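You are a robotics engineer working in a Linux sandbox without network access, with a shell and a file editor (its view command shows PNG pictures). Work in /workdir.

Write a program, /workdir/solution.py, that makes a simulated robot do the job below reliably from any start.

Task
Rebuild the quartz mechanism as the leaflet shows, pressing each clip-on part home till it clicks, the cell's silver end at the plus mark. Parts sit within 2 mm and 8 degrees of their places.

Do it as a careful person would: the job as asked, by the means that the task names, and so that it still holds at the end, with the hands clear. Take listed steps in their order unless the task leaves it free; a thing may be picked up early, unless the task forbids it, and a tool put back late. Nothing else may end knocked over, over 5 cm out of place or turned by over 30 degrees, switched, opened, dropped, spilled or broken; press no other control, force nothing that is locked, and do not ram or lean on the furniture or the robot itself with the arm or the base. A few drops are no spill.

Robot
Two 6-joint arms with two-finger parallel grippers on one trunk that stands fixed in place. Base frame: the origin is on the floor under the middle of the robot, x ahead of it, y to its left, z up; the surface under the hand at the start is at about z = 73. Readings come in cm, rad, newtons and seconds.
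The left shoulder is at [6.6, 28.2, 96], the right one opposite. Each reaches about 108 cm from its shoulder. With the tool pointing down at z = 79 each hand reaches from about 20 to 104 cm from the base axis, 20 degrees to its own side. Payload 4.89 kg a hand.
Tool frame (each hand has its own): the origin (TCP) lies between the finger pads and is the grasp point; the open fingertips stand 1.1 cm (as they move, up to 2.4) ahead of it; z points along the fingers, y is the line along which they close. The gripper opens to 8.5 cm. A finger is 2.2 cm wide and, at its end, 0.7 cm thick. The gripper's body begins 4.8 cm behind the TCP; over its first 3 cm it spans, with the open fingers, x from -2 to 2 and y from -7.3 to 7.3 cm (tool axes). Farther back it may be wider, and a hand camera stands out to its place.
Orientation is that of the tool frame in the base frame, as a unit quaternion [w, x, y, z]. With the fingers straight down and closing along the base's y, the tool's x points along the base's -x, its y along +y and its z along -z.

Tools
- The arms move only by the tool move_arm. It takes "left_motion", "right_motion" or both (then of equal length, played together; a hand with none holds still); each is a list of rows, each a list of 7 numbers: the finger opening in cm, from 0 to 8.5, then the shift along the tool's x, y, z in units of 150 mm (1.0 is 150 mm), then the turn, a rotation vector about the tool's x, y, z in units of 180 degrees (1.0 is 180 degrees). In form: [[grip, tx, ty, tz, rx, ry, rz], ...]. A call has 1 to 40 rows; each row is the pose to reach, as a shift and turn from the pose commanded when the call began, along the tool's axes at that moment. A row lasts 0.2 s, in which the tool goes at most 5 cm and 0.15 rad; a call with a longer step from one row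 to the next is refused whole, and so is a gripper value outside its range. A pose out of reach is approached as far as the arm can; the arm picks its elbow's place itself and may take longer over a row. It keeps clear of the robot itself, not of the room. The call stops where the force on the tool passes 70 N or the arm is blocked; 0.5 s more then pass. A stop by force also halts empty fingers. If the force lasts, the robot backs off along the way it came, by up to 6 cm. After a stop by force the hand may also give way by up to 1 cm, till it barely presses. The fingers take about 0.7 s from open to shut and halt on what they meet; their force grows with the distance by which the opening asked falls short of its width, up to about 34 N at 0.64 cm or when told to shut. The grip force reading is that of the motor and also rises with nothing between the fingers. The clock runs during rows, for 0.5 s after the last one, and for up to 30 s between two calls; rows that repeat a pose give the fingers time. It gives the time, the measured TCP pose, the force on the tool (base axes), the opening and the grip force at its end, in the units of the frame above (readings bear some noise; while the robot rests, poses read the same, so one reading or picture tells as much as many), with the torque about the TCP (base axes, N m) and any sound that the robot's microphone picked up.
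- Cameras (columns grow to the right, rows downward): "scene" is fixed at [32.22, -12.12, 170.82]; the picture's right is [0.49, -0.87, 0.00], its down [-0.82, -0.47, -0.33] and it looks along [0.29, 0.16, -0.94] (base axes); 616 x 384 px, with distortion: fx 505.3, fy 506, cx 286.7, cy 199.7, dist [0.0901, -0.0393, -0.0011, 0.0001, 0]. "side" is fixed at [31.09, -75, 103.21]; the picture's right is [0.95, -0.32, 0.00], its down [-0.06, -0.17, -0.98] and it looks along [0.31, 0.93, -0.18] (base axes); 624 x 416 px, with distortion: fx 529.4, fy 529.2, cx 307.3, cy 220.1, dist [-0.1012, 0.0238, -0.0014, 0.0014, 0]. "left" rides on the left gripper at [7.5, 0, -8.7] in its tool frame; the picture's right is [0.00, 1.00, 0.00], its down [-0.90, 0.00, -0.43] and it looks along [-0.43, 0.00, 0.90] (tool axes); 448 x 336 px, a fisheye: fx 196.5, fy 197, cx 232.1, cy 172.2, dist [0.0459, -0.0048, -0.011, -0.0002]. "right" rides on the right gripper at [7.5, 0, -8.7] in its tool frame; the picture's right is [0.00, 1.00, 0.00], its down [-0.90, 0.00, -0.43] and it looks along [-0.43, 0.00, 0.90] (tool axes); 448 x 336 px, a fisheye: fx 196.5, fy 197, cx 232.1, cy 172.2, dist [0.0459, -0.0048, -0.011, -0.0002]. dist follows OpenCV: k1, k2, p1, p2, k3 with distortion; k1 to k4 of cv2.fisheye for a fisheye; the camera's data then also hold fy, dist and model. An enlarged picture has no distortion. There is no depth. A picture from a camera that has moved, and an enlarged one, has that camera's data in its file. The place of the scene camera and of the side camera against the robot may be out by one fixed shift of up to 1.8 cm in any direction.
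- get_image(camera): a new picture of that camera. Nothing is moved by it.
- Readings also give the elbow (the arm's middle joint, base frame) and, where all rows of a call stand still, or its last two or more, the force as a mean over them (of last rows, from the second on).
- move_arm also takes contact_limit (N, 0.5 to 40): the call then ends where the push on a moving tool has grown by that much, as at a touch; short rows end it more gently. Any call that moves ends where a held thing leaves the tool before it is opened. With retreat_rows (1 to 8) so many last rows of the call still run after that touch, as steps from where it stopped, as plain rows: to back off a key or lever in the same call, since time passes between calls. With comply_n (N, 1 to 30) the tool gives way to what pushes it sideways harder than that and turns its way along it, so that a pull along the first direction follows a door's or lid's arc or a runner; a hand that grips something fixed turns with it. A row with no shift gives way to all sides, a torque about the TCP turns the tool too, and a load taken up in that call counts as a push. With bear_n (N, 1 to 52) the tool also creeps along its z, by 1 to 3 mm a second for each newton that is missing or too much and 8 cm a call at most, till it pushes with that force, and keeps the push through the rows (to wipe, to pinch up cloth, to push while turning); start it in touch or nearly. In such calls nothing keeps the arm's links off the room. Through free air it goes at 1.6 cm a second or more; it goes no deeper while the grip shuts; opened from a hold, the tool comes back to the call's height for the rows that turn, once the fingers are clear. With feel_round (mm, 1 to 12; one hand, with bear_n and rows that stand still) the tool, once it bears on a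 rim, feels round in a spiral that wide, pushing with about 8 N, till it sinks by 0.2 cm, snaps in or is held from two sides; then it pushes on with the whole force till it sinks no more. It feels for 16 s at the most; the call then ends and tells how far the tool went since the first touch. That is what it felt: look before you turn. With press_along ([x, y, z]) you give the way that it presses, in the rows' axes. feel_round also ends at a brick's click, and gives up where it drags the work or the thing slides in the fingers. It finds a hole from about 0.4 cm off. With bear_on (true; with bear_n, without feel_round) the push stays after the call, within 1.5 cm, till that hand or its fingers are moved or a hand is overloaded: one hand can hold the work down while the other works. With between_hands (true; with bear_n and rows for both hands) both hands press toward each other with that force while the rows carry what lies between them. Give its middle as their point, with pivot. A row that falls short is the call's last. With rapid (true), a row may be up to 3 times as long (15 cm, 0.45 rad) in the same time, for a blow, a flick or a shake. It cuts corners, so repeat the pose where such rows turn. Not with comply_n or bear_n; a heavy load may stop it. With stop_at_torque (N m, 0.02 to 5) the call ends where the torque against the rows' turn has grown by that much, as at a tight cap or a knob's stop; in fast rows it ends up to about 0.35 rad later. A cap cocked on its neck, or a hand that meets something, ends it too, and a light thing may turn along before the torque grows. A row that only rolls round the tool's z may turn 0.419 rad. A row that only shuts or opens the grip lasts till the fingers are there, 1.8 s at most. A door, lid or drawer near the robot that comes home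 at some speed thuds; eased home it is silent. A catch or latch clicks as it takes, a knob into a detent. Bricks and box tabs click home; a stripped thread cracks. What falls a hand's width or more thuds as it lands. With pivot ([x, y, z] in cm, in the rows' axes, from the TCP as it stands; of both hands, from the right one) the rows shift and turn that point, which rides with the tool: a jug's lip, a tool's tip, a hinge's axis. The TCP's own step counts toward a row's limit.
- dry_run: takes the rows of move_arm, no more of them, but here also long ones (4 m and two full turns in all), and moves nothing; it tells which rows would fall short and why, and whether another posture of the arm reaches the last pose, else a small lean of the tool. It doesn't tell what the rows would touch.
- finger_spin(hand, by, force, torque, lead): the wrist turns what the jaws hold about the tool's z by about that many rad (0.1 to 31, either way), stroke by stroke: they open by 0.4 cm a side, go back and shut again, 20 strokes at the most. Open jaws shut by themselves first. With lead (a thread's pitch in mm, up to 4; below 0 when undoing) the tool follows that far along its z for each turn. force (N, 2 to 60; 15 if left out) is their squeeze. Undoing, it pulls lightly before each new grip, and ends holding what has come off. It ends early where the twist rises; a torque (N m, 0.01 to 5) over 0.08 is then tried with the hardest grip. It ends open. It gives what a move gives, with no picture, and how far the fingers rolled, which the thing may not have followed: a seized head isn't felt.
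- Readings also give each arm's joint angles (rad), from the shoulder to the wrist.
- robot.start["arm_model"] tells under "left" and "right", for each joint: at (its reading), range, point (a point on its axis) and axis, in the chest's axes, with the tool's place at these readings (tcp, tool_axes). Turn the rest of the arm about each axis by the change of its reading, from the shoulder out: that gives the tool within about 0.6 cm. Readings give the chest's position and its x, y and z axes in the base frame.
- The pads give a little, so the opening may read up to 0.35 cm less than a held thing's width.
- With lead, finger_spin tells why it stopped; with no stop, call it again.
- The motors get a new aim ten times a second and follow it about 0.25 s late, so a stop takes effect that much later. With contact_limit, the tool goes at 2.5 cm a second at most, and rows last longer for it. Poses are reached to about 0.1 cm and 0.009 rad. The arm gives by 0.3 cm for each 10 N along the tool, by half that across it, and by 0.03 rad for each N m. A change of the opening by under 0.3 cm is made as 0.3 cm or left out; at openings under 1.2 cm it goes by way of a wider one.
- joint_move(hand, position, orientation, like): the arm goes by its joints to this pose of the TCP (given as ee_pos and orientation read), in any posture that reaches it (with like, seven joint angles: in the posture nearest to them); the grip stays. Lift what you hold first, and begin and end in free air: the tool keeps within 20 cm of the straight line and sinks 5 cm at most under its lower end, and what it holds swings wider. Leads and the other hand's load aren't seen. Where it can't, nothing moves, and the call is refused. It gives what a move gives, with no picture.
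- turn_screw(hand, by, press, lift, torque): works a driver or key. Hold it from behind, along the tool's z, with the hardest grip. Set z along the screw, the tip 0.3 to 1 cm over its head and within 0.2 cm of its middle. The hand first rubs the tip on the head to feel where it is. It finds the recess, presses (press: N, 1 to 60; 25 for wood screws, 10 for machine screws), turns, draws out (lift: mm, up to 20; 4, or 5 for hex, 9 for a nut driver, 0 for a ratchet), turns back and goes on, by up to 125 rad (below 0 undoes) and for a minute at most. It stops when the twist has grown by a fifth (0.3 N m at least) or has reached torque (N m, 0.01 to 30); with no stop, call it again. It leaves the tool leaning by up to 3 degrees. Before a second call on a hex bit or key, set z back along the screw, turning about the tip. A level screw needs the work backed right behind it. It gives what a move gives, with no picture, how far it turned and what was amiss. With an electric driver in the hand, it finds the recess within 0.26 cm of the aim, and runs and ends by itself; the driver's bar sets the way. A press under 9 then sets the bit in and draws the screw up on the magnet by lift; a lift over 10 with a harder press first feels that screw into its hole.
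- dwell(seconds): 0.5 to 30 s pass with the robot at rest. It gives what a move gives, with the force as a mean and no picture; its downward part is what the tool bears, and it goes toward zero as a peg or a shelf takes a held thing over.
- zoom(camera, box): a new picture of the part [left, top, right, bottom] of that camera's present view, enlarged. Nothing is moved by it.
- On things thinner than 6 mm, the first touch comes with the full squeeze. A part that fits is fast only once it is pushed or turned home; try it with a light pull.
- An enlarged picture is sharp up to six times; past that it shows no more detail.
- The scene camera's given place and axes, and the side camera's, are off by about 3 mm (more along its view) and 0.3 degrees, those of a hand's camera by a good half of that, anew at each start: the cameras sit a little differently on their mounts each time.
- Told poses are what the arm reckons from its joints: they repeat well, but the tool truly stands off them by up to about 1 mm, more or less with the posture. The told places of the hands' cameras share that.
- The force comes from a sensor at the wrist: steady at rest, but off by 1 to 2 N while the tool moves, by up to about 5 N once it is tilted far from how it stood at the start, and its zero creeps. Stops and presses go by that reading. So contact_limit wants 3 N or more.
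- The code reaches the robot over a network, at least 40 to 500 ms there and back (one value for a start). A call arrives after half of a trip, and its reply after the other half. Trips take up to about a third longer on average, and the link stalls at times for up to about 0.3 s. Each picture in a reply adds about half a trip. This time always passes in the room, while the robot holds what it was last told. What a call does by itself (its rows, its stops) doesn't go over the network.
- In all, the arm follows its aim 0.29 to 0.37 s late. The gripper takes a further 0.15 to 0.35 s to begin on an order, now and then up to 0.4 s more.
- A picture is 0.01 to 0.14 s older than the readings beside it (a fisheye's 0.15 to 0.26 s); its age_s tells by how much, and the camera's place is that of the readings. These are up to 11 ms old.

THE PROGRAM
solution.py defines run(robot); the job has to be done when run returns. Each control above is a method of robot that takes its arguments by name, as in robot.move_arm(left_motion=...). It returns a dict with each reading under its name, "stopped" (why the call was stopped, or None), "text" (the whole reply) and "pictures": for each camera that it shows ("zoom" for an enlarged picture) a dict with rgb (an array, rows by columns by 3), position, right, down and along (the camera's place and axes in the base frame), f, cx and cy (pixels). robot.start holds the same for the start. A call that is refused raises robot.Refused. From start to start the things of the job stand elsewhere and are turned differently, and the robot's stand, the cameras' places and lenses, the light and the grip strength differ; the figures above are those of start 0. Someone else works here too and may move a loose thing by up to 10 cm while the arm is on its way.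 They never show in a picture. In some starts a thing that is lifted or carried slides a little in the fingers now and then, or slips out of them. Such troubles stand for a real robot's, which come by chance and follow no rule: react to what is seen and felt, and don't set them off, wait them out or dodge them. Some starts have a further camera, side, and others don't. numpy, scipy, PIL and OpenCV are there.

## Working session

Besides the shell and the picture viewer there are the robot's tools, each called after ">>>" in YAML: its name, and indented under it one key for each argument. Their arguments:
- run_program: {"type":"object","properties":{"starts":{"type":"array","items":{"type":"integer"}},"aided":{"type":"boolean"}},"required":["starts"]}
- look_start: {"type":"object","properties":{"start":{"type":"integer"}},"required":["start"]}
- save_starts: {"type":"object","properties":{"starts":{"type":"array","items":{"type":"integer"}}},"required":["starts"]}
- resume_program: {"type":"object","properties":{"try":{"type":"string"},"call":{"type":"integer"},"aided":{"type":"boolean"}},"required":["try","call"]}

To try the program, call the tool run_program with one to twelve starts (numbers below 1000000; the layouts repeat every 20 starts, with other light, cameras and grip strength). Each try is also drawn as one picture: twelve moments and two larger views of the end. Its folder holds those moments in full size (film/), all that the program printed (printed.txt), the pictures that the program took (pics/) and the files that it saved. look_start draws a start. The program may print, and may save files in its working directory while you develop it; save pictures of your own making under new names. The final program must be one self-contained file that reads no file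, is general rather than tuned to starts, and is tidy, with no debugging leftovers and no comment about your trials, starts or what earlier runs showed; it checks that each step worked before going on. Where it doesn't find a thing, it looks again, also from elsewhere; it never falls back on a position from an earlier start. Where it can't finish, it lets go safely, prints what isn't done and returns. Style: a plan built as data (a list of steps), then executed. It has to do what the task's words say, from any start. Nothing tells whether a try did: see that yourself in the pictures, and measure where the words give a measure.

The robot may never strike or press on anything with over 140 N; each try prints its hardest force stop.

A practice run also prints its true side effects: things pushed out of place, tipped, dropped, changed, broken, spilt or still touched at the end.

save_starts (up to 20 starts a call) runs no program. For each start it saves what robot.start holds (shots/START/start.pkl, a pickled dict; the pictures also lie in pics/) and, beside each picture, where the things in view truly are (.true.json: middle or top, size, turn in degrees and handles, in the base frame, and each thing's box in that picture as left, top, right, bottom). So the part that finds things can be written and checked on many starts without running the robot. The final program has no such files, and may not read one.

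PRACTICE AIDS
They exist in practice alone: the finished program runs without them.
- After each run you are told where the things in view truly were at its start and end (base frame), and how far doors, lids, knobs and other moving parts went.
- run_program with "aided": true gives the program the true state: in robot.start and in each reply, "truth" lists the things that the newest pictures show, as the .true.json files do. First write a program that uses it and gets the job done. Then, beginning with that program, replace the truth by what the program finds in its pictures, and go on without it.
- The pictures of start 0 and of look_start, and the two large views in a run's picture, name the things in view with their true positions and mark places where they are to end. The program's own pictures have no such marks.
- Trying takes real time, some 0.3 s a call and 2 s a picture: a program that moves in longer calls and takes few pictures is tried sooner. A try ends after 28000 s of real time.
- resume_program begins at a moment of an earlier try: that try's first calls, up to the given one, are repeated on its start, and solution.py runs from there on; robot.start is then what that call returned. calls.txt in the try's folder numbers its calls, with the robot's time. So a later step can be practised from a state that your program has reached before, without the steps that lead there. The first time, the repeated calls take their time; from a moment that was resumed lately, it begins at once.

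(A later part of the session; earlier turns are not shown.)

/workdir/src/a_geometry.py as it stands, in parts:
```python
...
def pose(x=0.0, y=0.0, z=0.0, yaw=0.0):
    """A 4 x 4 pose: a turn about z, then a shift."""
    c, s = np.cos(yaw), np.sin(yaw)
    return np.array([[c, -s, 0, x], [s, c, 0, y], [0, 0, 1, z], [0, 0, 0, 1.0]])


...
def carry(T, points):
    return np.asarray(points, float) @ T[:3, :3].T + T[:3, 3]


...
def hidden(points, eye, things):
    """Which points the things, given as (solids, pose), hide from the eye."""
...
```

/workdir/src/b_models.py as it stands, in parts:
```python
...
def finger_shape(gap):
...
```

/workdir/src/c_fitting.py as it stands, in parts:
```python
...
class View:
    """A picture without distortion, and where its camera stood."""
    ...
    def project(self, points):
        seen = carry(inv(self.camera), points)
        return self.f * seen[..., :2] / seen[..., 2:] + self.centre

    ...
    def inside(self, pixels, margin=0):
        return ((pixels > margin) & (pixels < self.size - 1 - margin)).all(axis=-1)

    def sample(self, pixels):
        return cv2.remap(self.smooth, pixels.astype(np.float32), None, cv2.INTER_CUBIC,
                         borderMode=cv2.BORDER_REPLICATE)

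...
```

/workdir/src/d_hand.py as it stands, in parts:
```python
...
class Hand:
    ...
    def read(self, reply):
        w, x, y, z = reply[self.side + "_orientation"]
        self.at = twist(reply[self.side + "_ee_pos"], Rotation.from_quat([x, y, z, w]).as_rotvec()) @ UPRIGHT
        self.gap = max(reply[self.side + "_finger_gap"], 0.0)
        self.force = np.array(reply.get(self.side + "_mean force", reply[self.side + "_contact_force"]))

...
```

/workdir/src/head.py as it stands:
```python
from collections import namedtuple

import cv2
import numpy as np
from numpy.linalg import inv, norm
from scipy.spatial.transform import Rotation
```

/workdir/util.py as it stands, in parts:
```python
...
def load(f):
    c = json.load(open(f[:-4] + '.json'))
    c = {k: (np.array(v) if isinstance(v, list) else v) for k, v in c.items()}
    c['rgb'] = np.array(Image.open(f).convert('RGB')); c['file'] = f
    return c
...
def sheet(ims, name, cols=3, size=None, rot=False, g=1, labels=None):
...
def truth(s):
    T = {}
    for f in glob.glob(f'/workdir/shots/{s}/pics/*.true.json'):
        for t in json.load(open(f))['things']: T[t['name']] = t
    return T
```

>>> run_program:
  starts: [0,1,2,3,4,5,6,7,8,9]

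```text
start 0: the program ran to its end; ended at 33 s after 28 calls; force stops 0; side effects: none; picture: runs/024_start0/film.png
truly, at the start (base frame, cm): stator plate middle [68.3, -16.7, 75.0], turned -89.0 degrees; copper coil middle [61.8, -6.7, 75.5], turned -89.0 degrees; rotor middle [56.8, 2.9, 73.9], turned -164.0 degrees; white gear middle [57.9, -0.3, 73.8], turned 29.0 degrees; yellow gear middle [67.0, 23.9, 73.7], turned 88.0 degrees; blue gear middle [55.5, 31.6, 75.5], turned -72.0 degrees; red gear middle [58.9, 21.1, 75.4], turned -72.0 degrees; green gear middle [51.9, 24.6, 75.4], turned -72.0 degrees; circuit card middle [61.6, -11.9, 74.9], turned -89.0 degrees; bridge plate middle [67.7, -9.0, 75.0], turned -89.0 degrees; gold contact middle [61.9, -17.5, 74.9], turned -89.0 degrees; silver contact middle [62.0, -21.8, 74.9], turned -89.0 degrees; smoky cover middle [50.6, 6.2, 74.1], turned -99.0 degrees; setting wheel middle [81.7, -17.5, 73.6], turned 29.0 degrees; hanger plate middle [68.1, -21.8, 75.0], turned -89.0 degrees; red cell middle [42.0, 6.0, 73.7], turned -36.0 degrees
truly, at the end (base frame, cm): stator plate middle [68.3, -16.7, 75.0], turned -89.0 degrees; copper coil middle [61.8, -6.7, 75.5], turned -89.0 degrees; rotor middle [56.8, 2.9, 73.9], turned -164.0 degrees; white gear middle [57.9, -0.3, 73.8], turned 29.0 degrees; yellow gear middle [67.0, 23.9, 73.7], turned 88.0 degrees; blue gear middle [55.5, 31.6, 75.5], turned -72.0 degrees; red gear middle [58.9, 21.1, 75.4], turned -72.0 degrees; green gear middle [51.9, 24.6, 75.4], turned -72.0 degrees; circuit card middle [61.6, -11.9, 74.9], turned -89.0 degrees; bridge plate middle [67.7, -9.0, 75.0], turned -89.0 degrees; gold contact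 middle [61.9, -17.5, 74.9], turned -89.0 degrees; silver contact middle [62.0, -21.8, 74.9], turned -89.0 degrees; smoky cover middle [50.6, 6.2, 74.1], turned -99.0 degrees; setting wheel middle [81.7, -17.5, 73.6], turned 29.0 degrees; hanger plate middle [68.1, -21.8, 75.0], turned -89.0 degrees; red cell middle [42.0, 6.0, 73.7], turned -36.0 degrees

start 1: the program ran to its end; ended at 20 s after 28 calls; force stops 0; side effects: none; picture: runs/024_start1/film.png
truly, at the start (base frame, cm): stator plate middle [59.0, -20.3, 75.0], turned -83.0 degrees; copper coil middle [51.4, -11.0, 75.5], turned -83.0 degrees; rotor middle [34.6, -2.2, 73.9], turned 129.0 degrees; white gear middle [38.4, 17.0, 73.8], turned 54.0 degrees; yellow gear middle [58.3, 18.9, 73.7], turned 177.0 degrees; blue gear middle [52.4, 28.8, 75.5], turned -90.0 degrees; red gear middle [52.4, 17.8, 75.4], turned -90.0 degrees; green gear middle [46.8, 23.3, 75.4], turned -90.0 degrees; circuit card middle [51.8, -16.2, 74.9], turned -83.0 degrees; bridge plate middle [57.6, -12.7, 75.0], turned -83.0 degrees; gold contact middle [52.7, -21.8, 74.9], turned -83.0 degrees; silver contact middle [53.2, -26.0, 74.9], turned -83.0 degrees; smoky cover middle [42.3, 37.5, 74.1], turned 173.0 degrees; setting wheel middle [36.7, -26.9, 73.6], turned -72.0 degrees; hanger plate middle [59.3, -25.4, 75.0], turned -83.0 degrees; red cell middle [35.7, -10.0, 73.7], turned -31.0 degrees
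truly, at the end (base frame, cm): stator plate middle [59.0, -20.3, 75.0], turned -83.0 degrees; copper coil middle [51.4, -11.0, 75.5], turned -83.0 degrees; rotor middle [34.6, -2.2, 73.9], turned 129.0 degrees; white gear middle [38.4, 17.0, 73.8], turned 54.0 degrees; yellow gear middle [58.3, 18.9, 73.7], turned 177.0 degrees; blue gear middle [52.4, 28.8, 75.5], turned -90.0 degrees; red gear middle [52.4, 17.8, 75.4], turned -90.0 degrees; green gear middle [46.8, 23.3, 75.4], turned -90.0 degrees; circuit card middle [51.8, -16.2, 74.9], turned -83.0 degrees; bridge plate middle [57.6, -12.7, 75.0], turned -83.0 degrees; gold contact middle [52.7, -21.8, 74.9], turned -83.0 degrees; silver contact middle [53.2, -26.0, 74.9], turned -83.0 degrees; smoky cover middle [42.3, 37.5, 74.1], turned 173.0 degrees; setting wheel middle [36.7, -26.9, 73.6], turned -72.0 degrees; hanger plate middle [59.3, -25.4, 75.0], turned -83.0 degrees; red cell middle [35.7, -10.0, 73.7], turned -31.0 degrees

start 2: the program ran to its end; ended at 21 s after 28 calls; force stops 0; side effects: none; picture: runs/024_start2/film.png
truly, at the start (base frame, cm): stator plate middle [53.0, -21.4, 75.0], turned -89.0 degrees; copper coil middle [46.4, -11.4, 75.5], turned -89.0 degrees; rotor middle [44.8, -3.9, 73.9], turned -10.0 degrees; white gear middle [37.0, 10.5, 73.8], turned -54.0 degrees; yellow gear middle [60.9, 26.9, 73.7], turned -63.0 degrees; blue gear middle [46.6, 29.5, 75.5], turned -91.0 degrees; red gear middle [46.5, 18.5, 75.4], turned -91.0 degrees; green gear middle [41.0, 24.0, 75.4], turned -91.0 degrees; circuit card middle [46.2, -16.6, 74.9], turned -89.0 degrees; bridge plate middle [52.4, -13.7, 75.0], turned -89.0 degrees; gold contact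 middle [46.6, -22.2, 74.9], turned -89.0 degrees; silver contact middle [46.7, -26.5, 74.9], turned -89.0 degrees; smoky cover middle [34.7, -1.8, 74.1], turned -90.0 degrees; setting wheel middle [59.9, -8.2, 73.6], turned 77.0 degrees; hanger plate middle [52.8, -26.5, 75.0], turned -89.0 degrees; red cell middle [33.8, -20.8, 73.7], turned -44.0 degrees
truly, at the end (base frame, cm): stator plate middle [53.0, -21.4, 75.0], turned -89.0 degrees; copper coil middle [46.4, -11.4, 75.5], turned -89.0 degrees; rotor middle [44.8, -3.9, 73.9], turned -10.0 degrees; white gear middle [37.0, 10.5, 73.8], turned -54.0 degrees; yellow gear middle [60.9, 26.9, 73.7], turned -63.0 degrees; blue gear middle [46.6, 29.5, 75.5], turned -91.0 degrees; red gear middle [46.5, 18.5, 75.4], turned -91.0 degrees; green gear middle [41.0, 24.0, 75.4], turned -91.0 degrees; circuit card middle [46.2, -16.6, 74.9], turned -89.0 degrees; bridge plate middle [52.4, -13.7, 75.0], turned -89.0 degrees; gold contact middle [46.6, -22.2, 74.9], turned -89.0 degrees; silver contact middle [46.7, -26.5, 74.9], turned -89.0 degrees; smoky cover middle [34.7, -1.8, 74.1], turned -90.0 degrees; setting wheel middle [59.9, -8.2, 73.6], turned 77.0 degrees; hanger plate middle [52.8, -26.5, 75.0], turned -89.0 degrees; red cell middle [33.8, -20.8, 73.7], turned -44.0 degrees

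start 3: the program ran to its end; ended at 19 s after 28 calls; force stops 0; side effects: none; picture: runs/024_start3/film.png
truly, at the start (base frame, cm): stator plate middle [71.8, -19.5, 75.0], turned -101.0 degrees; copper coil middle [67.4, -8.4, 75.5], turned -101.0 degrees; rotor middle [53.1, 20.8, 73.9], turned 33.0 degrees; white gear middle [74.7, 2.7, 73.8], turned -53.0 degrees; yellow gear middle [68.2, 26.7, 73.7], turned 118.0 degrees; blue gear middle [62.4, 28.8, 75.5], turned -90.0 degrees; red gear middle [62.4, 17.8, 75.4], turned -90.0 degrees; green gear middle [56.8, 23.3, 75.4], turned -90.0 degrees; circuit card middle [66.2, -13.4, 74.9], turned -101.0 degrees; bridge plate middle [72.8, -11.8, 75.0], turned -101.0 degrees; gold contact middle [65.4, -19.0, 74.9], turned -101.0 degrees; silver contact middle [64.6, -23.2, 74.9], turned -101.0 degrees; smoky cover middle [47.7, -10.4, 74.1], turned 177.0 degrees; setting wheel middle [44.5, 9.7, 73.6], turned -17.0 degrees; hanger plate middle [70.6, -24.4, 75.0], turned -101.0 degrees; red cell middle [61.9, -27.5, 74.3], turned 91.0 degrees
truly, at the end (base frame, cm): stator plate middle [71.8, -19.5, 75.0], turned -101.0 degrees; copper coil middle [67.4, -8.4, 75.5], turned -101.0 degrees; rotor middle [53.1, 20.8, 73.9], turned 33.0 degrees; white gear middle [74.7, 2.7, 73.8], turned -53.0 degrees; yellow gear middle [68.2, 26.7, 73.7], turned 118.0 degrees; blue gear middle [62.4, 28.8, 75.5], turned -90.0 degrees; red gear middle [62.4, 17.8, 75.4], turned -90.0 degrees; green gear middle [56.8, 23.3, 75.4], turned -90.0 degrees; circuit card middle [66.2, -13.4, 74.9], turned -101.0 degrees; bridge plate middle [72.8, -11.8, 75.0], turned -101.0 degrees; gold contact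 middle [65.4, -19.0, 74.9], turned -101.0 degrees; silver contact middle [64.6, -23.2, 74.9], turned -101.0 degrees; smoky cover middle [47.7, -10.4, 74.1], turned 177.0 degrees; setting wheel middle [44.5, 9.7, 73.6], turned -17.0 degrees; hanger plate middle [70.6, -24.4, 75.0], turned -101.0 degrees; red cell middle [61.9, -27.5, 74.3], turned 91.0 degrees

start 4: the program ran to its end; ended at 21 s after 28 calls; force stops 0; side effects: none; picture: runs/024_start4/film.png
truly, at the start (base frame, cm): stator plate middle [57.1, -16.6, 75.0], turned -83.0 degrees; copper coil middle [49.5, -7.3, 75.5], turned -83.0 degrees; rotor middle [61.9, 9.6, 73.9], turned 100.0 degrees; white gear middle [64.4, 20.3, 73.8], turned 177.0 degrees; yellow gear middle [31.7, 10.0, 73.7], turned -169.0 degrees; blue gear middle [55.8, 39.4, 75.5], turned -81.0 degrees; red gear middle [57.6, 28.5, 75.4], turned -81.0 degrees; green gear middle [51.2, 33.1, 75.4], turned -81.0 degrees; circuit card middle [49.9, -12.5, 74.9], turned -83.0 degrees; bridge plate middle [55.7, -8.9, 75.0], turned -83.0 degrees; gold contact middle [50.8, -18.1, 74.9], turned -83.0 degrees; silver contact middle [51.3, -22.3, 74.9], turned -83.0 degrees; smoky cover middle [39.2, 20.9, 74.1], turned -54.0 degrees; setting wheel middle [38.9, -0.4, 73.6], turned 146.0 degrees; hanger plate middle [57.4, -21.6, 75.0], turned -83.0 degrees; red cell middle [34.7, -16.6, 73.7], turned 45.0 degrees
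truly, at the end (base frame, cm): stator plate middle [57.1, -16.6, 75.0], turned -83.0 degrees; copper coil middle [49.5, -7.3, 75.5], turned -83.0 degrees; rotor middle [61.9, 9.6, 73.9], turned 100.0 degrees; white gear middle [64.4, 20.3, 73.8], turned 177.0 degrees; yellow gear middle [31.7, 10.0, 73.7], turned -169.0 degrees; blue gear middle [55.8, 39.4, 75.5], turned -81.0 degrees; red gear middle [57.6, 28.5, 75.4], turned -81.0 degrees; green gear middle [51.2, 33.1, 75.4], turned -81.0 degrees; circuit card middle [49.9, -12.5, 74.9], turned -83.0 degrees; bridge plate middle [55.7, -8.9, 75.0], turned -83.0 degrees; gold contact middle [50.8, -18.1, 74.9], turned -83.0 degrees; silver contact middle [51.3, -22.3, 74.9], turned -83.0 degrees; smoky cover middle [39.2, 20.9, 74.1], turned -54.0 degrees; setting wheel middle [38.9, -0.4, 73.6], turned 146.0 degrees; hanger plate middle [57.4, -21.6, 75.0], turned -83.0 degrees; red cell middle [34.7, -16.6, 73.7], turned 45.0 degrees

start 5: the program ran to its end; ended at 23 s after 28 calls; force stops 0; side effects: none; picture: runs/024_start5/film.png
truly, at the start (base frame, cm): stator plate middle [77.6, -17.0, 75.0], turned -93.0 degrees; copper coil middle [71.7, -6.5, 75.5], turned -93.0 degrees; rotor middle [78.2, 23.6, 73.9], turned 102.0 degrees; white gear middle [67.1, -1.0, 73.8], turned -62.0 degrees; yellow gear middle [72.3, 34.1, 74.7], turned 178.0 degrees; blue gear middle [68.9, 38.7, 75.5], turned -76.0 degrees; red gear middle [71.6, 28.0, 75.4], turned -76.0 degrees; green gear middle [64.8, 32.0, 75.4], turned -76.0 degrees; circuit card middle [71.2, -11.7, 74.9], turned -93.0 degrees; bridge plate middle [77.5, -9.2, 75.0], turned -93.0 degrees; gold contact middle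 [71.1, -17.4, 74.9], turned -93.0 degrees; silver contact middle [70.9, -21.6, 74.9], turned -93.0 degrees; smoky cover middle [58.6, 12.7, 74.1], turned 137.0 degrees; setting wheel middle [59.0, 3.8, 73.6], turned 108.0 degrees; hanger plate middle [77.0, -22.0, 75.0], turned -93.0 degrees; red cell middle [64.0, -14.7, 74.7], turned 11.0 degrees
truly, at the end (base frame, cm): stator plate middle [77.6, -17.0, 75.0], turned -93.0 degrees; copper coil middle [71.7, -6.5, 75.5], turned -93.0 degrees; rotor middle [78.2, 23.6, 73.9], turned 102.0 degrees; white gear middle [67.1, -1.0, 73.8], turned -62.0 degrees; yellow gear middle [72.3, 34.1, 74.7], turned 178.0 degrees; blue gear middle [68.9, 38.7, 75.5], turned -76.0 degrees; red gear middle [71.6, 28.0, 75.4], turned -76.0 degrees; green gear middle [64.8, 32.0, 75.4], turned -76.0 degrees; circuit card middle [71.2, -11.7, 74.9], turned -93.0 degrees; bridge plate middle [77.5, -9.2, 75.0], turned -93.0 degrees; gold contact middle [71.1, -17.4, 74.9], turned -93.0 degrees; silver contact middle [70.9, -21.6, 74.9], turned -93.0 degrees; smoky cover middle [58.6, 12.7, 74.1], turned 137.0 degrees; setting wheel middle [59.0, 3.8, 73.6], turned 108.0 degrees; hanger plate middle [77.0, -22.0, 75.0], turned -93.0 degrees; red cell middle [64.0, -14.7, 74.7], turned 11.0 degrees

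start 6: the program ran to its end; ended at 18 s after 28 calls; force stops 0; side effects: none; picture: runs/024_start6/film.png
truly, at the start (base frame, cm): stator plate middle [65.2, -17.7, 75.0], turned -87.0 degrees; copper coil middle [58.2, -8.0, 75.5], turned -87.0 degrees; rotor middle [73.6, 0.9, 73.9], turned 68.0 degrees; white gear middle [59.3, 40.5, 73.8], turned 121.0 degrees; yellow gear middle [70.5, 18.5, 73.7], turned -74.0 degrees; blue gear middle [71.2, 38.0, 75.5], turned -91.0 degrees; red gear middle [71.1, 27.0, 75.4], turned -91.0 degrees; green gear middle [65.6, 32.6, 75.4], turned -91.0 degrees; circuit card middle [58.3, -13.2, 74.9], turned -87.0 degrees; bridge plate middle [64.3, -10.0, 75.0], turned -87.0 degrees; gold contact middle [58.8, -18.8, 74.9], turned -87.0 degrees; silver contact middle [59.1, -23.0, 74.9], turned -87.0 degrees; smoky cover middle [52.0, 20.7, 74.1], turned 157.0 degrees; setting wheel middle [75.0, -17.0, 73.6], turned -88.0 degrees; hanger plate middle [65.2, -22.8, 75.0], turned -87.0 degrees; red cell middle [46.6, -5.8, 73.7], turned 124.0 degrees
truly, at the end (base frame, cm): stator plate middle [65.2, -17.7, 75.0], turned -87.0 degrees; copper coil middle [58.2, -8.0, 75.5], turned -87.0 degrees; rotor middle [73.6, 0.9, 73.9], turned 68.0 degrees; white gear middle [59.3, 40.5, 73.8], turned 121.0 degrees; yellow gear middle [70.5, 18.5, 73.7], turned -74.0 degrees; blue gear middle [71.2, 38.0, 75.5], turned -91.0 degrees; red gear middle [71.1, 27.0, 75.4], turned -91.0 degrees; green gear middle [65.6, 32.6, 75.4], turned -91.0 degrees; circuit card middle [58.3, -13.2, 74.9], turned -87.0 degrees; bridge plate middle [64.3, -10.0, 75.0], turned -87.0 degrees; gold contact middle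 [58.8, -18.8, 74.9], turned -87.0 degrees; silver contact middle [59.1, -23.0, 74.9], turned -87.0 degrees; smoky cover middle [52.0, 20.7, 74.1], turned 157.0 degrees; setting wheel middle [75.0, -17.0, 73.6], turned -88.0 degrees; hanger plate middle [65.2, -22.8, 75.0], turned -87.0 degrees; red cell middle [46.6, -5.8, 73.7], turned 124.0 degrees

start 7: the program ran to its end; ended at 20 s after 28 calls; force stops 0; side effects: none; picture: runs/024_start7/film.png
truly, at the start (base frame, cm): stator plate middle [73.3, -19.3, 75.0], turned -102.0 degrees; copper coil middle [69.2, -8.1, 75.5], turned -102.0 degrees; rotor middle [65.9, 0.1, 73.9], turned -76.0 degrees; white gear middle [72.7, 34.1, 73.8], turned 29.0 degrees; yellow gear middle [83.3, 13.5, 73.7], turned 100.0 degrees; blue gear middle [72.4, 28.8, 75.5], turned -90.0 degrees; red gear middle [72.4, 17.8, 75.4], turned -90.0 degrees; green gear middle [66.8, 23.3, 75.4], turned -90.0 degrees; circuit card middle [67.8, -13.1, 74.9], turned -102.0 degrees; bridge plate middle [74.5, -11.7, 75.0], turned -102.0 degrees; gold contact middle [66.9, -18.6, 74.9], turned -102.0 degrees; silver contact middle [65.9, -22.8, 74.9], turned -102.0 degrees; smoky cover middle [60.4, 7.1, 74.1], turned 17.0 degrees; setting wheel middle [55.0, -27.7, 73.6], turned -27.0 degrees; hanger plate middle [71.9, -24.2, 75.0], turned -102.0 degrees; red cell middle [70.2, -30.4, 73.7], turned -46.0 degrees
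truly, at the end (base frame, cm): stator plate middle [73.3, -19.3, 75.0], turned -102.0 degrees; copper coil middle [69.2, -8.1, 75.5], turned -102.0 degrees; rotor middle [65.9, 0.1, 73.9], turned -76.0 degrees; white gear middle [72.7, 34.1, 73.8], turned 29.0 degrees; yellow gear middle [83.3, 13.5, 73.7], turned 100.0 degrees; blue gear middle [72.4, 28.8, 75.5], turned -90.0 degrees; red gear middle [72.4, 17.8, 75.4], turned -90.0 degrees; green gear middle [66.8, 23.3, 75.4], turned -90.0 degrees; circuit card middle [67.8, -13.1, 74.9], turned -102.0 degrees; bridge plate middle [74.5, -11.7, 75.0], turned -102.0 degrees; gold contact middle [66.9, -18.6, 74.9], turned -102.0 degrees; silver contact middle [65.9, -22.8, 74.9], turned -102.0 degrees; smoky cover middle [60.4, 7.1, 74.1], turned 17.0 degrees; setting wheel middle [55.0, -27.7, 73.6], turned -27.0 degrees; hanger plate middle [71.9, -24.2, 75.0], turned -102.0 degrees; red cell middle [70.2, -30.4, 73.7], turned -46.0 degrees

start 8: the program ran to its end; ended at 24 s after 28 calls; force stops 0; side effects: none; picture: runs/024_start8/film.png
truly, at the start (base frame, cm): stator plate middle [67.3, -17.0, 75.0], turned -85.0 degrees; copper coil middle [59.9, -7.5, 75.5], turned -85.0 degrees; rotor middle [54.4, 1.4, 73.9], turned 51.0 degrees; white gear middle [50.9, 33.9, 73.8], turned 176.0 degrees; yellow gear middle [43.5, 4.3, 73.7], turned -105.0 degrees; blue gear middle [68.3, 30.9, 75.5], turned -102.0 degrees; red gear middle [66.0, 20.1, 75.4], turned -102.0 degrees; green gear middle [61.7, 26.7, 75.4], turned -102.0 degrees; circuit card middle [60.2, -12.7, 74.9], turned -85.0 degrees; bridge plate middle [66.1, -9.4, 75.0], turned -85.0 degrees; gold contact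 middle [61.0, -18.3, 74.9], turned -85.0 degrees; silver contact middle [61.4, -22.6, 74.9], turned -85.0 degrees; smoky cover middle [45.3, -21.5, 74.1], turned 66.0 degrees; setting wheel middle [74.7, -3.9, 73.6], turned 23.0 degrees; hanger plate middle [67.4, -22.1, 75.0], turned -85.0 degrees; red cell middle [55.0, -16.9, 74.7], turned 76.0 degrees
truly, at the end (base frame, cm): stator plate middle [67.3, -17.0, 75.0], turned -85.0 degrees; copper coil middle [59.9, -7.5, 75.5], turned -85.0 degrees; rotor middle [54.4, 1.4, 73.9], turned 51.0 degrees; white gear middle [50.9, 33.9, 73.8], turned 176.0 degrees; yellow gear middle [43.5, 4.3, 73.7], turned -105.0 degrees; blue gear middle [68.3, 30.9, 75.5], turned -102.0 degrees; red gear middle [66.0, 20.1, 75.4], turned -102.0 degrees; green gear middle [61.7, 26.7, 75.4], turned -102.0 degrees; circuit card middle [60.2, -12.7, 74.9], turned -85.0 degrees; bridge plate middle [66.1, -9.4, 75.0], turned -85.0 degrees; gold contact middle [61.0, -18.3, 74.9], turned -85.0 degrees; silver contact middle [61.4, -22.6, 74.9], turned -85.0 degrees; smoky cover middle [45.3, -21.5, 74.1], turned 66.0 degrees; setting wheel middle [74.7, -3.9, 73.6], turned 23.0 degrees; hanger plate middle [67.4, -22.1, 75.0], turned -85.0 degrees; red cell middle [55.0, -16.9, 74.7], turned 76.0 degrees

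start 9: the program ran to its end; ended at 20 s after 28 calls; force stops 0; side effects: none; picture: runs/024_start9/film.png
truly, at the start (base frame, cm): stator plate middle [56.8, -10.9, 75.0], turned -88.0 degrees; copper coil middle [50.0, -1.0, 75.5], turned -88.0 degrees; rotor middle [63.7, 17.3, 73.9], turned -75.0 degrees; white gear middle [39.3, 4.4, 73.8], turned 105.0 degrees; yellow gear middle [65.7, 23.5, 73.7], turned -74.0 degrees; blue gear middle [64.4, 37.3, 75.5], turned -103.0 degrees; red gear middle [61.8, 26.6, 75.4], turned -103.0 degrees; green gear middle [57.6, 33.2, 75.4], turned -103.0 degrees; circuit card middle [50.0, -6.2, 74.9], turned -88.0 degrees; bridge plate middle [56.0, -3.2, 75.0], turned -88.0 degrees; gold contact middle [50.4, -11.8, 74.9], turned -88.0 degrees; silver contact middle [50.5, -16.1, 74.9], turned -88.0 degrees; smoky cover middle [39.6, 18.6, 74.1], turned 20.0 degrees; setting wheel middle [42.9, -1.6, 74.6], turned -52.0 degrees; hanger plate middle [56.6, -15.9, 75.0], turned -88.0 degrees; red cell middle [43.8, 9.0, 73.7], turned -173.0 degrees
truly, at the end (base frame, cm): stator plate middle [56.8, -10.9, 75.0], turned -88.0 degrees; copper coil middle [50.0, -1.0, 75.5], turned -88.0 degrees; rotor middle [63.7, 17.3, 73.9], turned -75.0 degrees; white gear middle [39.3, 4.4, 73.8], turned 105.0 degrees; yellow gear middle [65.7, 23.5, 73.7], turned -74.0 degrees; blue gear middle [64.4, 37.3, 75.5], turned -103.0 degrees; red gear middle [61.8, 26.6, 75.4], turned -103.0 degrees; green gear middle [57.6, 33.2, 75.4], turned -103.0 degrees; circuit card middle [50.0, -6.2, 74.9], turned -88.0 degrees; bridge plate middle [56.0, -3.2, 75.0], turned -88.0 degrees; gold contact middle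 [50.4, -11.8, 74.9], turned -88.0 degrees; silver contact middle [50.5, -16.1, 74.9], turned -88.0 degrees; smoky cover middle [39.6, 18.6, 74.1], turned 20.0 degrees; setting wheel middle [42.9, -1.6, 74.6], turned -52.0 degrees; hanger plate middle [56.6, -15.9, 75.0], turned -88.0 degrees; red cell middle [43.8, 9.0, 73.7], turned -173.0 degrees
```

```bash
cd /workdir; ls -d runs/02[4-9]* runs/03*; for d in runs/02[4-9]* runs/03*; do echo $d $(grep CAL $d/log.txt | tr '\n' ' ') $(stat -c %y $d/solution.py $d/log.txt $d/film.png | cut -c12-19); done
```

```text
runs/024_start0
runs/024_start1
runs/024_start2
runs/024_start3
runs/024_start4
runs/024_start5
runs/024_start6
runs/024_start7
runs/024_start8
runs/024_start9
runs/024_start0 CAL True [7.50801683 0.11504095 8.65966873] CAL True [7.47543271 0.15238334 8.37828282] 06:29:44 06:30:13 00:00:00
runs/024_start1 CAL True [7.67593674 0.01530763 8.73716124] CAL True [ 7.61935341 -0.24490729 8.59246383] 06:29:18 06:29:42 00:00:00
runs/024_start2 CAL True [ 7.44508257 -0.09752826 8.75511653] CAL True [7.59667035 0.00309535 8.76816469] 06:28:49 06:29:17 00:00:00
runs/024_start3 CAL True [ 7.33090304 -0.09785294 8.61783463] CAL True [7.56852823 0.03298024 8.66907769] 06:29:45 06:30:07 00:00:00
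runs/024_start4 CAL True [ 7.37909099 -0.08875363 8.51889193] CAL True [ 7.67881672 -0.01820455 9.10257288] 06:29:20 06:29:44 00:00:00
runs/024_start5 CAL True [7.60068431 0.12236841 8.6404189 ] CAL True [ 7.41457374 -0.00705896 9.01387044] 06:29:21 06:29:47 00:00:00
runs/024_start6 CAL True [7.40303392 0.03983617 8.76445728] CAL True [ 7.53846437 -0.00279845 8.87437758] 06:28:48 06:29:14 00:00:00
runs/024_start7 CAL True [ 7.36906669 -0.05167271 8.54142906] CAL True [7.37997228 0.08374515 8.47807869] 06:29:18 06:29:41 00:00:00
runs/024_start8 CAL True [ 7.41601171 -0.08191701 8.76171077] CAL True [7.61908018 0.00042483 8.39399996] 06:28:48 06:29:17 00:00:00
runs/024_start9 CAL True [7.62544752 0.09497272 8.77442883] CAL True [7.61185885 0.05973628 8.78856724] 06:28:45 06:29:12 00:00:00
runs/03*ls: cannot access 'runs/03*': No such file or directory
grep: runs/03*/log.txt: No such file or directory
stat: cannot statx 'runs/03*/solution.py': No such file or directory
stat: cannot statx 'runs/03*/log.txt': No such file or directory
stat: cannot statx 'runs/03*/film.png': No such file or directory
```

```bash
cd /workdir
cat lib.py; ls runs/024_start3/pics | head -8; cat > off.py <<'E'
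"""offline helpers: exec src, load logged views"""
import glob, pickle, numpy as np
from util import *
exec(open('/workdir/src/head.py').read() + ''.join('\n' + open(p).read() for p in sorted(glob.glob('/workdir/src/?_*.py'))))
np.set_printoptions(suppress=True, precision=3, linewidth=170)
def views_of(d):
    d = sorted(glob.glob(f'/workdir/runs/{d}'))[0]
    log = pickle.load(open(d + '/views.pkl', 'rb')); fs = sorted(glob.glob(d + '/pics/*_zoom.png'), key=lambda f: int(f.split('/')[-1].split('_')[0])); out = []
    for l, f in zip(log, fs):
        v = View(dict(rgb=np.array(Image.open(f).convert('RGB')), f=l['f'], cx=l['c'][0], cy=l['c'][1]), l['camera'], [(finger_shape(l['gap']), l['at'])])
        v.n, v.at, v.gap, v.side = l['n'], l['at'], l['gap'], l['side']; out.append(v)
    return out
E
python3 - <<'E'
from off import *
ims=[]
for s in (3,5,8,9):
    V=views_of(f'024_start{s}')[2:]
    tiles=[v for i,v in enumerate(V) if i%5<4]
    K=10; X,Y=np.meshgrid(np.arange(94,26,-1/K),np.arange(50,-42,-1/K),indexing='ij'); P=np.dstack([X,Y,73.5+0*X])
    out=np.zeros(X.shape+(3,)); best=np.full(X.shape,1e9)
    for v in tiles:
        uv=v.project(P); d=np.where(v.inside(uv,2),norm(P-v.eye,axis=2),1e9); m=d<best; out[m]=v.sample(uv)[m]; best[m]=d[m]
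    ims.append(out); print(tiles[0].f/norm(tiles[0].eye-(49,-16,73)))
sheet(ims,'a',2,labels=(3,5,8,9))
E
```

```text
"""offline access to the program's modules"""
import glob as _g
for _f in ['/workdir/src/head.py']+sorted(_g.glob('/workdir/src/?_*.py')): exec(compile(open(_f).read(),_f,'exec'))
from util import *
def camT(c):
    T=np.eye(4); T[:3,:3]=Rotation.from_matrix(np.column_stack([c['right'],c['down'],c['along']])).as_matrix(); T[:3,3]=c['position']; return T
def overlay(v,items,scale=2,g=0.6,shades=()):
    im=cv2.resize(gam(v.rgb,g),None,fx=scale,fy=scale,interpolation=cv2.INTER_CUBIC)
    for k,(shape,T) in enumerate(items):
        E=v.outline(shape,T,shades,2.5)
        if not len(E): continue
        uv=np.round((v.trace(E,T)[0]+.5)*scale-.5).astype(int); im[uv[:,1],uv[:,0]]=[(0,255,0),(255,0,255),(0,255,255)][k%3]
    return im
000_left.json
000_left.png
000_right.json
000_right.png
000_scene.json
000_scene.png
000_side.json
000_side.png
10.378515304255513
10.44828039934507
10.4004163072714
10.57061946185607
```

View /workdir/v/a.png

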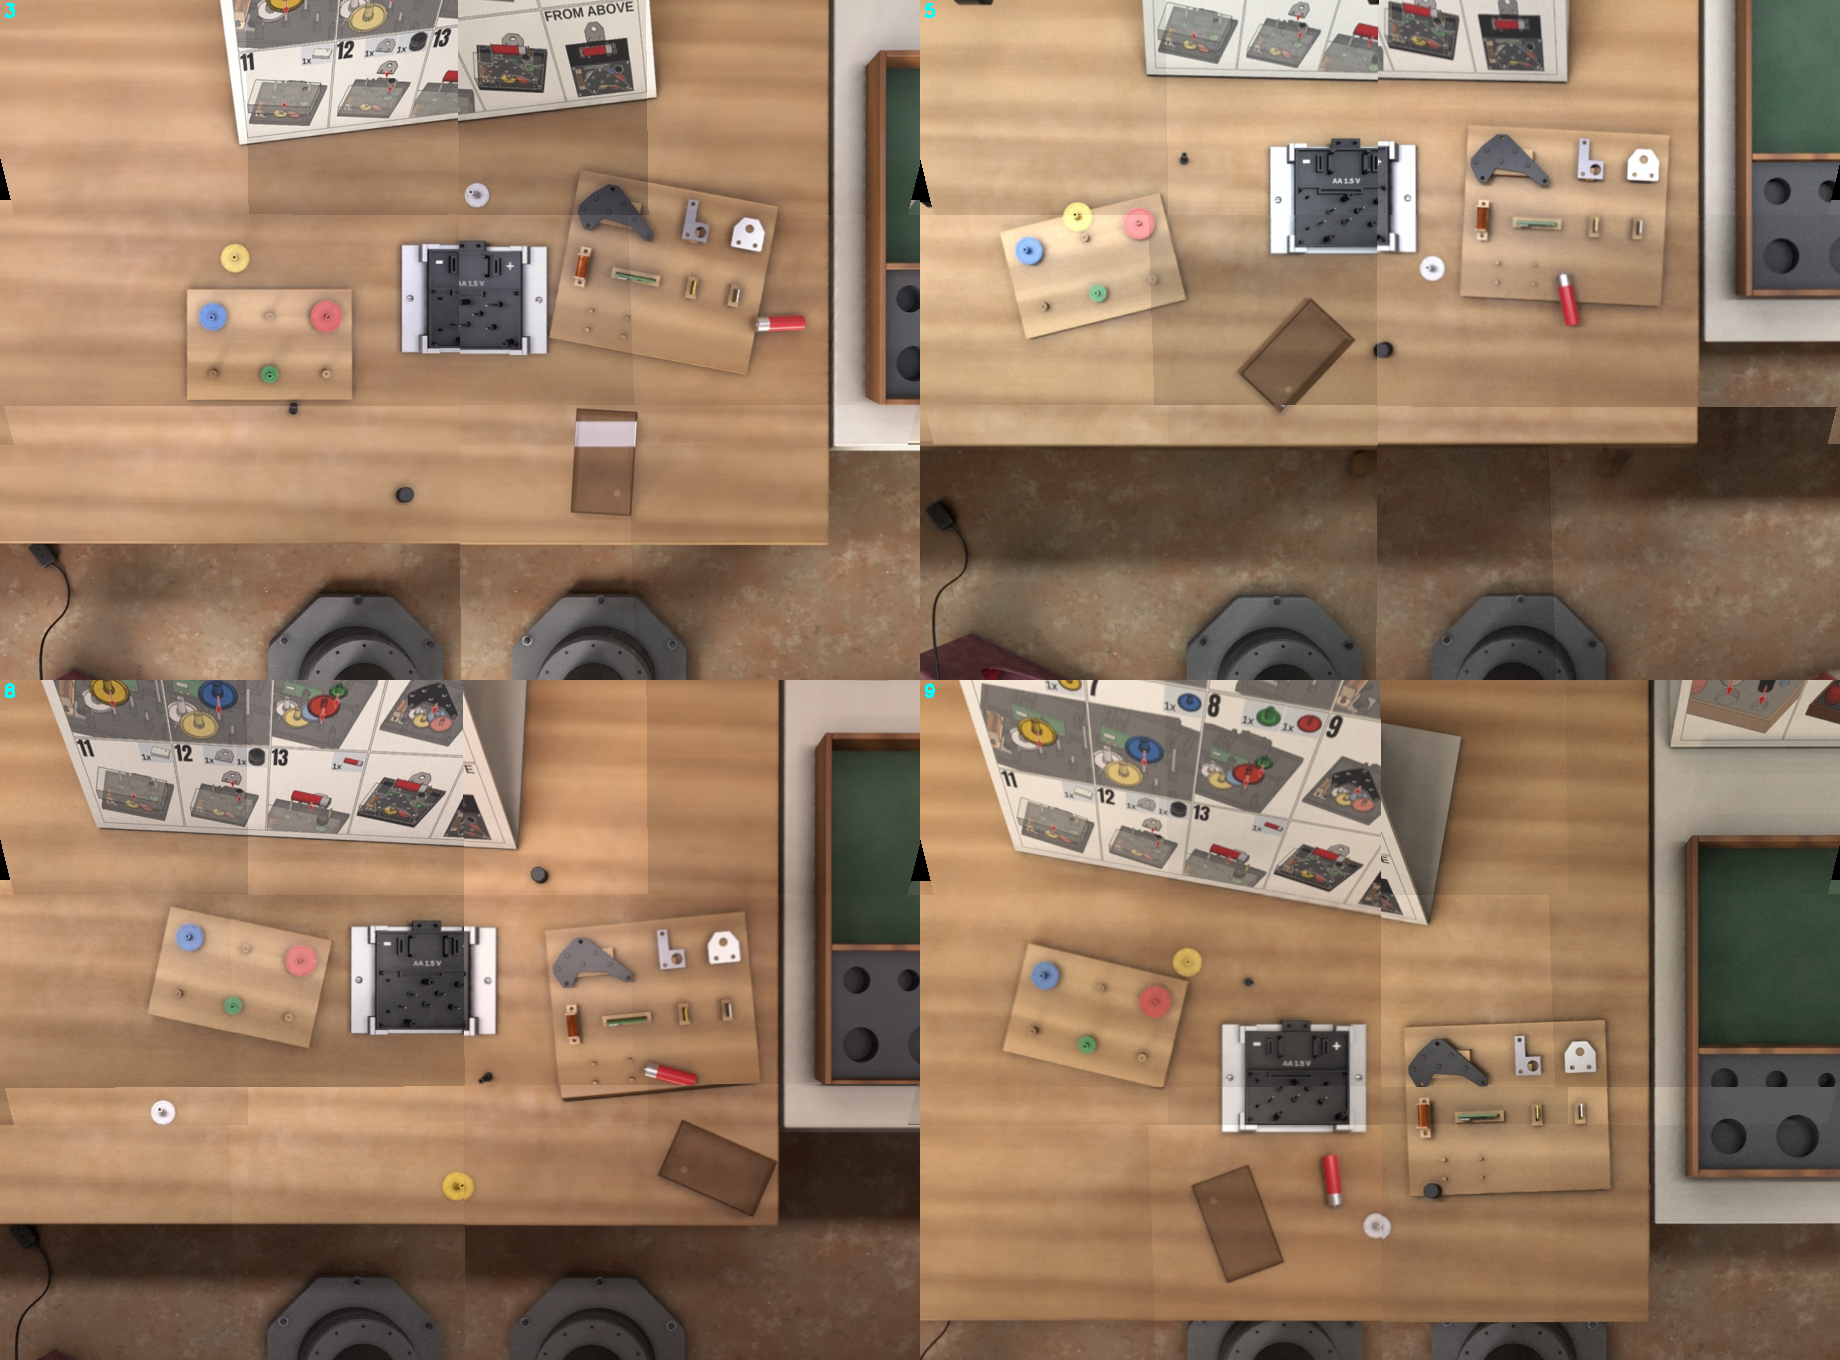

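```bash
cd /workdir; python3 - <<'E'
from off import *
V=views_of('024_start3'); print([(v.n,tuple(v.size),round(v.f)) for v in V]); print(V[0].camera, V[2].at)
C={}
for s in range(10):
    V=views_of(f'024_start{s}')[2:]; T=truth(s)
    for v in V:
        rgb=v.smooth; r,g,b=(np.log(rgb[...,k]+4) for k in range(3))
        woody=(r-b>.3)&(r-b<1.0)&(r-g>.1)&(r-g<.45)&(r>4.5)
        W=np.median(np.log(rgb[woody]+4),axis=0) if woody.any() else np.zeros(3)
        C.setdefault('wood',[]).append(W)
        for n,pts in {'rotor':[(0,0,.3)],'setting wheel':[(.2,0,.55),(-.2,0,.55)],'white gear':[(.8,0,-.6),(-.8,0,-.6),(0,.8,-.6),(0,-.8,-.6)],'yellow gear':[(1,0,-.5),(-1,0,-.5),(0,1,-.5)],'blue gear':[(1,0,-.4),(-1,0,-.4),(0,1,-.4)],'red gear':[(1,0,-.3),(-1,0,-.3),(0,1,-.3)],'green gear':[(.5,0,-.3),(-.5,0,-.3),(0,.5,-.3)],'red cell':[(-1.5,0,0),(0,0,0)],'smoky cover':[(0,0,1.1),(-2,1,1.1),(2,-1,1.1)],'bridge plate':[(-1.5,0,.15),(0,.3,.15)],'hanger plate':[(0,-.5,.07),(1,0,.07)],'stator plate':[(-.73,.5,.07)],'copper coil':[(0,0,0),(0,.5,0)]}.items():
            t=T[n]; uv=v.project(carry(pose(*t['centre'],np.radians(t['yaw'])),pts))
            if v.inside(uv,10).all() and not hidden(np.array([t['centre']]),v.eye,v.shades).any():
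                C.setdefault(n,[]).append(np.median(np.log(v.sample(uv[None])[0].clip(0)+4),axis=0)-W)
for n,c in C.items():
    c=np.array(c); f=np.column_stack([c.mean(1),c[:,0]-c[:,1],c[:,2]-c[:,1]]); print(f'{n:14}',len(c),*[np.percentile(f[:,k],(3,25,50,75,97)).round(2) for k in range(3)])
E
```

```text
[(2, (np.int64(448), np.int64(448)), 1117), (4, (np.int64(448), np.int64(448)), 1119), (6, (np.int64(448), np.int64(448)), 468), (7, (np.int64(448), np.int64(448)), 468), (8, (np.int64(448), np.int64(448)), 735), (9, (np.int64(448), np.int64(448)), 735), (10, (np.int64(448), np.int64(448)), 276), (12, (np.int64(448), np.int64(448)), 475), (13, (np.int64(448), np.int64(448)), 470), (14, (np.int64(448), np.int64(448)), 739), (15, (np.int64(448), np.int64(448)), 734), (16, (np.int64(448), np.int64(448)), 278), (18, (np.int64(448), np.int64(448)), 468), (19, (np.int64(448), np.int64(448)), 467), (20, (np.int64(448), np.int64(448)), 735), (21, (np.int64(448), np.int64(448)), 733), (22, (np.int64(448), np.int64(448)), 275), (24, (np.int64(448), np.int64(448)), 474), (25, (np.int64(448), np.int64(448)), 470), (26, (np.int64(448), np.int64(448)), 739), (27, (np.int64(448), np.int64(448)), 736), (28, (np.int64(448), np.int64(448)), 277)]
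[[ -0.      0.901   0.433  41.915]
 [  1.      0.001  -0.001 -16.06 ]
 [ -0.002   0.433  -0.901 117.66 ]
 [  0.      0.      0.      1.   ]] [[ -1.      0.     -0.002  49.46 ]
 [  0.     -1.      0.    -16.03 ]
 [ -0.002   0.      1.    108.99 ]
 [  0.      0.      0.      1.   ]]
wood           200 [4.55 4.79 4.91 5.01 5.12] [0.18 0.21 0.24 0.26 0.29] [-0.35 -0.31 -0.27 -0.24 -0.19]
red cell       41 [-0.41 -0.27 -0.16  0.04  0.25] [0.38 0.57 0.77 0.93 1.03] [0.28 0.34 0.37 0.4  0.44]
hanger plate   41 [0.19 0.38 0.51 0.6  0.72] [-0.28 -0.24 -0.23 -0.2  -0.17] [0.23 0.26 0.3  0.32 0.35]
stator plate   49 [0.05 0.21 0.32 0.42 0.54] [-0.23 -0.21 -0.2  -0.19 -0.16] [0.26 0.32 0.33 0.34 0.37]
rotor          59 [-1.54 -1.23 -0.81 -0.64 -0.51] [-0.2  -0.16 -0.05 -0.    0.11] [-0.13  0.08  0.18  0.24  0.29]
white gear     47 [0.39 0.46 0.51 0.56 0.76] [-0.22 -0.21 -0.2  -0.19 -0.18] [0.23 0.28 0.3  0.32 0.33]
bridge plate   47 [-0.77 -0.6  -0.45 -0.29 -0.03] [-0.23 -0.22 -0.21 -0.2  -0.18] [0.26 0.3  0.32 0.33 0.36]
copper coil    54 [-0.89 -0.65 -0.45 -0.28  0.02] [0.19 0.38 0.42 0.47 0.51] [-0.52 -0.45 -0.38 -0.35 -0.16]
smoky cover    40 [-0.49 -0.37 -0.29 -0.24  0.05] [-0.09  0.04  0.05  0.06  0.07] [-0.06 -0.    0.01  0.03  0.2 ]
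yellow gear    46 [-0.    0.11  0.21  0.31  0.46] [-0.13 -0.11 -0.09 -0.07 -0.04] [-0.61 -0.45 -0.36 -0.26 -0.14]
red gear       42 [-0.24 -0.14 -0.01  0.08  0.25] [0.26 0.36 0.46 0.56 0.63] [0.05 0.18 0.22 0.24 0.27]
blue gear      41 [-0.16 -0.01  0.09  0.19  0.31] [-0.56 -0.52 -0.43 -0.38 -0.29] [0.43 0.52 0.56 0.63 0.67]
green gear     45 [-0.36 -0.23 -0.12  0.04  0.23] [-0.76 -0.66 -0.59 -0.52 -0.38] [-0.17 -0.1  -0.06 -0.02  0.04]
setting wheel  42 [-0.75 -0.58 -0.5  -0.41 -0.22] [-0.23 -0.21 -0.2  -0.18 -0.09] [0.14 0.29 0.3  0.31 0.33]
```

```bash
cd /workdir; cat > m10.py <<'E'
from off import *
def rigid(A,B):
    a,b=A-A.mean(0),B-B.mean(0); yaw=np.arctan2((a[:,0]*b[:,1]-a[:,1]*b[:,0]).sum(),(a*b).sum()); T=pose(yaw=yaw); T[:2,3]=B.mean(0)-T[:2,:2]@A.mean(0); return T
out=[]
for names,z,ext in ((['stator plate','copper coil','circuit card','bridge plate','gold contact','silver contact','hanger plate'],74.0,(13,10)),(['blue gear','red gear','green gear'],74.0,(13,10))):
    L=[]
    for s in range(20):
        T=truth(s); P=np.array([T[n]['centre'] for n in names]); F=pose(*P.mean(0)[:2],0,np.radians(T[names[0]]['yaw'])); L.append(carry(inv(F),P))
    M=np.mean(L,0); print(dict(zip(names,M.round(2).tolist())), np.std(L,0).max()); print({n:truth(0)[n]['size'] for n in names})
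    K=32; X,Y=np.meshgrid(np.arange(-ext[0],ext[0],1/K),np.arange(ext[1],-ext[1],-1/K)); acc=0;cnt=0
    for s in range(10):
        T=truth(s); F=rigid(M[:,:2],np.array([T[n]['centre'] for n in names])[:,:2]); P=carry(F,np.dstack([X,Y,z+0*X]))
        for v in views_of(f'024_start{s}')[2:]:
            if v.f<400 or norm(v.eye[:2]-F[:2,3])>22: continue
            uv=v.project(P); m=v.inside(uv,2)[...,None]; acc=acc+m*v.sample(uv); cnt=cnt+m
    im=(acc/cnt).astype(np.uint8).copy()
    for x in range(-12,13,2): cv2.putText(im,str(x),(int((x+ext[0])*K)-5,12),0,.4,(0,0,0)); im[14:22,int((x+ext[0])*K)]=0
    for y in range(-8,10,2): cv2.putText(im,str(y),(12,int((ext[1]-y)*K)+4),0,.4,(0,0,0)); im[int((ext[1]-y)*K),:8]=0
    out.append(im)
sheet(out,'a',2)
print({n:t['size'] for n,t in truth(0).items()})
E
python3 m10.py
```

```text
{'stator plate': [1.72, 3.82, 75.0], 'copper coil': [-8.41, -2.61, 75.5], 'circuit card': [-3.21, -2.83, 74.9], 'bridge plate': [-6.0, 3.34, 75.0], 'gold contact': [2.43, -2.6, 74.9], 'silver contact': [6.69, -2.61, 74.9], 'hanger plate': [6.79, 3.48, 75.0]} 0.050161317864165104
{'stator plate': [2.4, 3.8, 0.2], 'copper coil': [1.0, 3.8, 1.2], 'circuit card': [3.8, 0.5, 1.9], 'bridge plate': [7.6, 4.7, 0.3], 'gold contact': [0.2, 1.2, 1.8], 'silver contact': [0.2, 1.2, 1.8], 'hanger plate': [3.0, 3.0, 0.2]}
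{'blue gear': [-5.5, 1.86, 75.5], 'red gear': [5.5, 1.87, 75.4], 'green gear': [-0.0, -3.72, 75.4]} 0.03547843573944291
{'blue gear': [2.5, 2.5, 1.1], 'red gear': [2.9, 2.9, 0.9], 'green gear': [1.5, 1.5, 0.9]}
{'stator plate': [2.4, 3.8, 0.2], 'copper coil': [1.0, 3.8, 1.2], 'rotor': [0.9, 0.9, 1.9], 'white gear': [2.3, 2.3, 1.6], 'yellow gear': [2.7, 2.7, 1.4], 'blue gear': [2.5, 2.5, 1.1], 'red gear': [2.9, 2.9, 0.9], 'green gear': [1.5, 1.5, 0.9], 'circuit card': [3.8, 0.5, 1.9], 'bridge plate': [7.6, 4.7, 0.3], 'gold contact': [0.2, 1.2, 1.8], 'silver contact': [0.2, 1.2, 1.8], 'smoky cover': [10.1, 5.9, 2.2], 'setting wheel': [1.5, 1.5, 1.2], 'hanger plate': [3.0, 3.0, 0.2], 'red cell': [5.0, 1.4, 1.4]}
```

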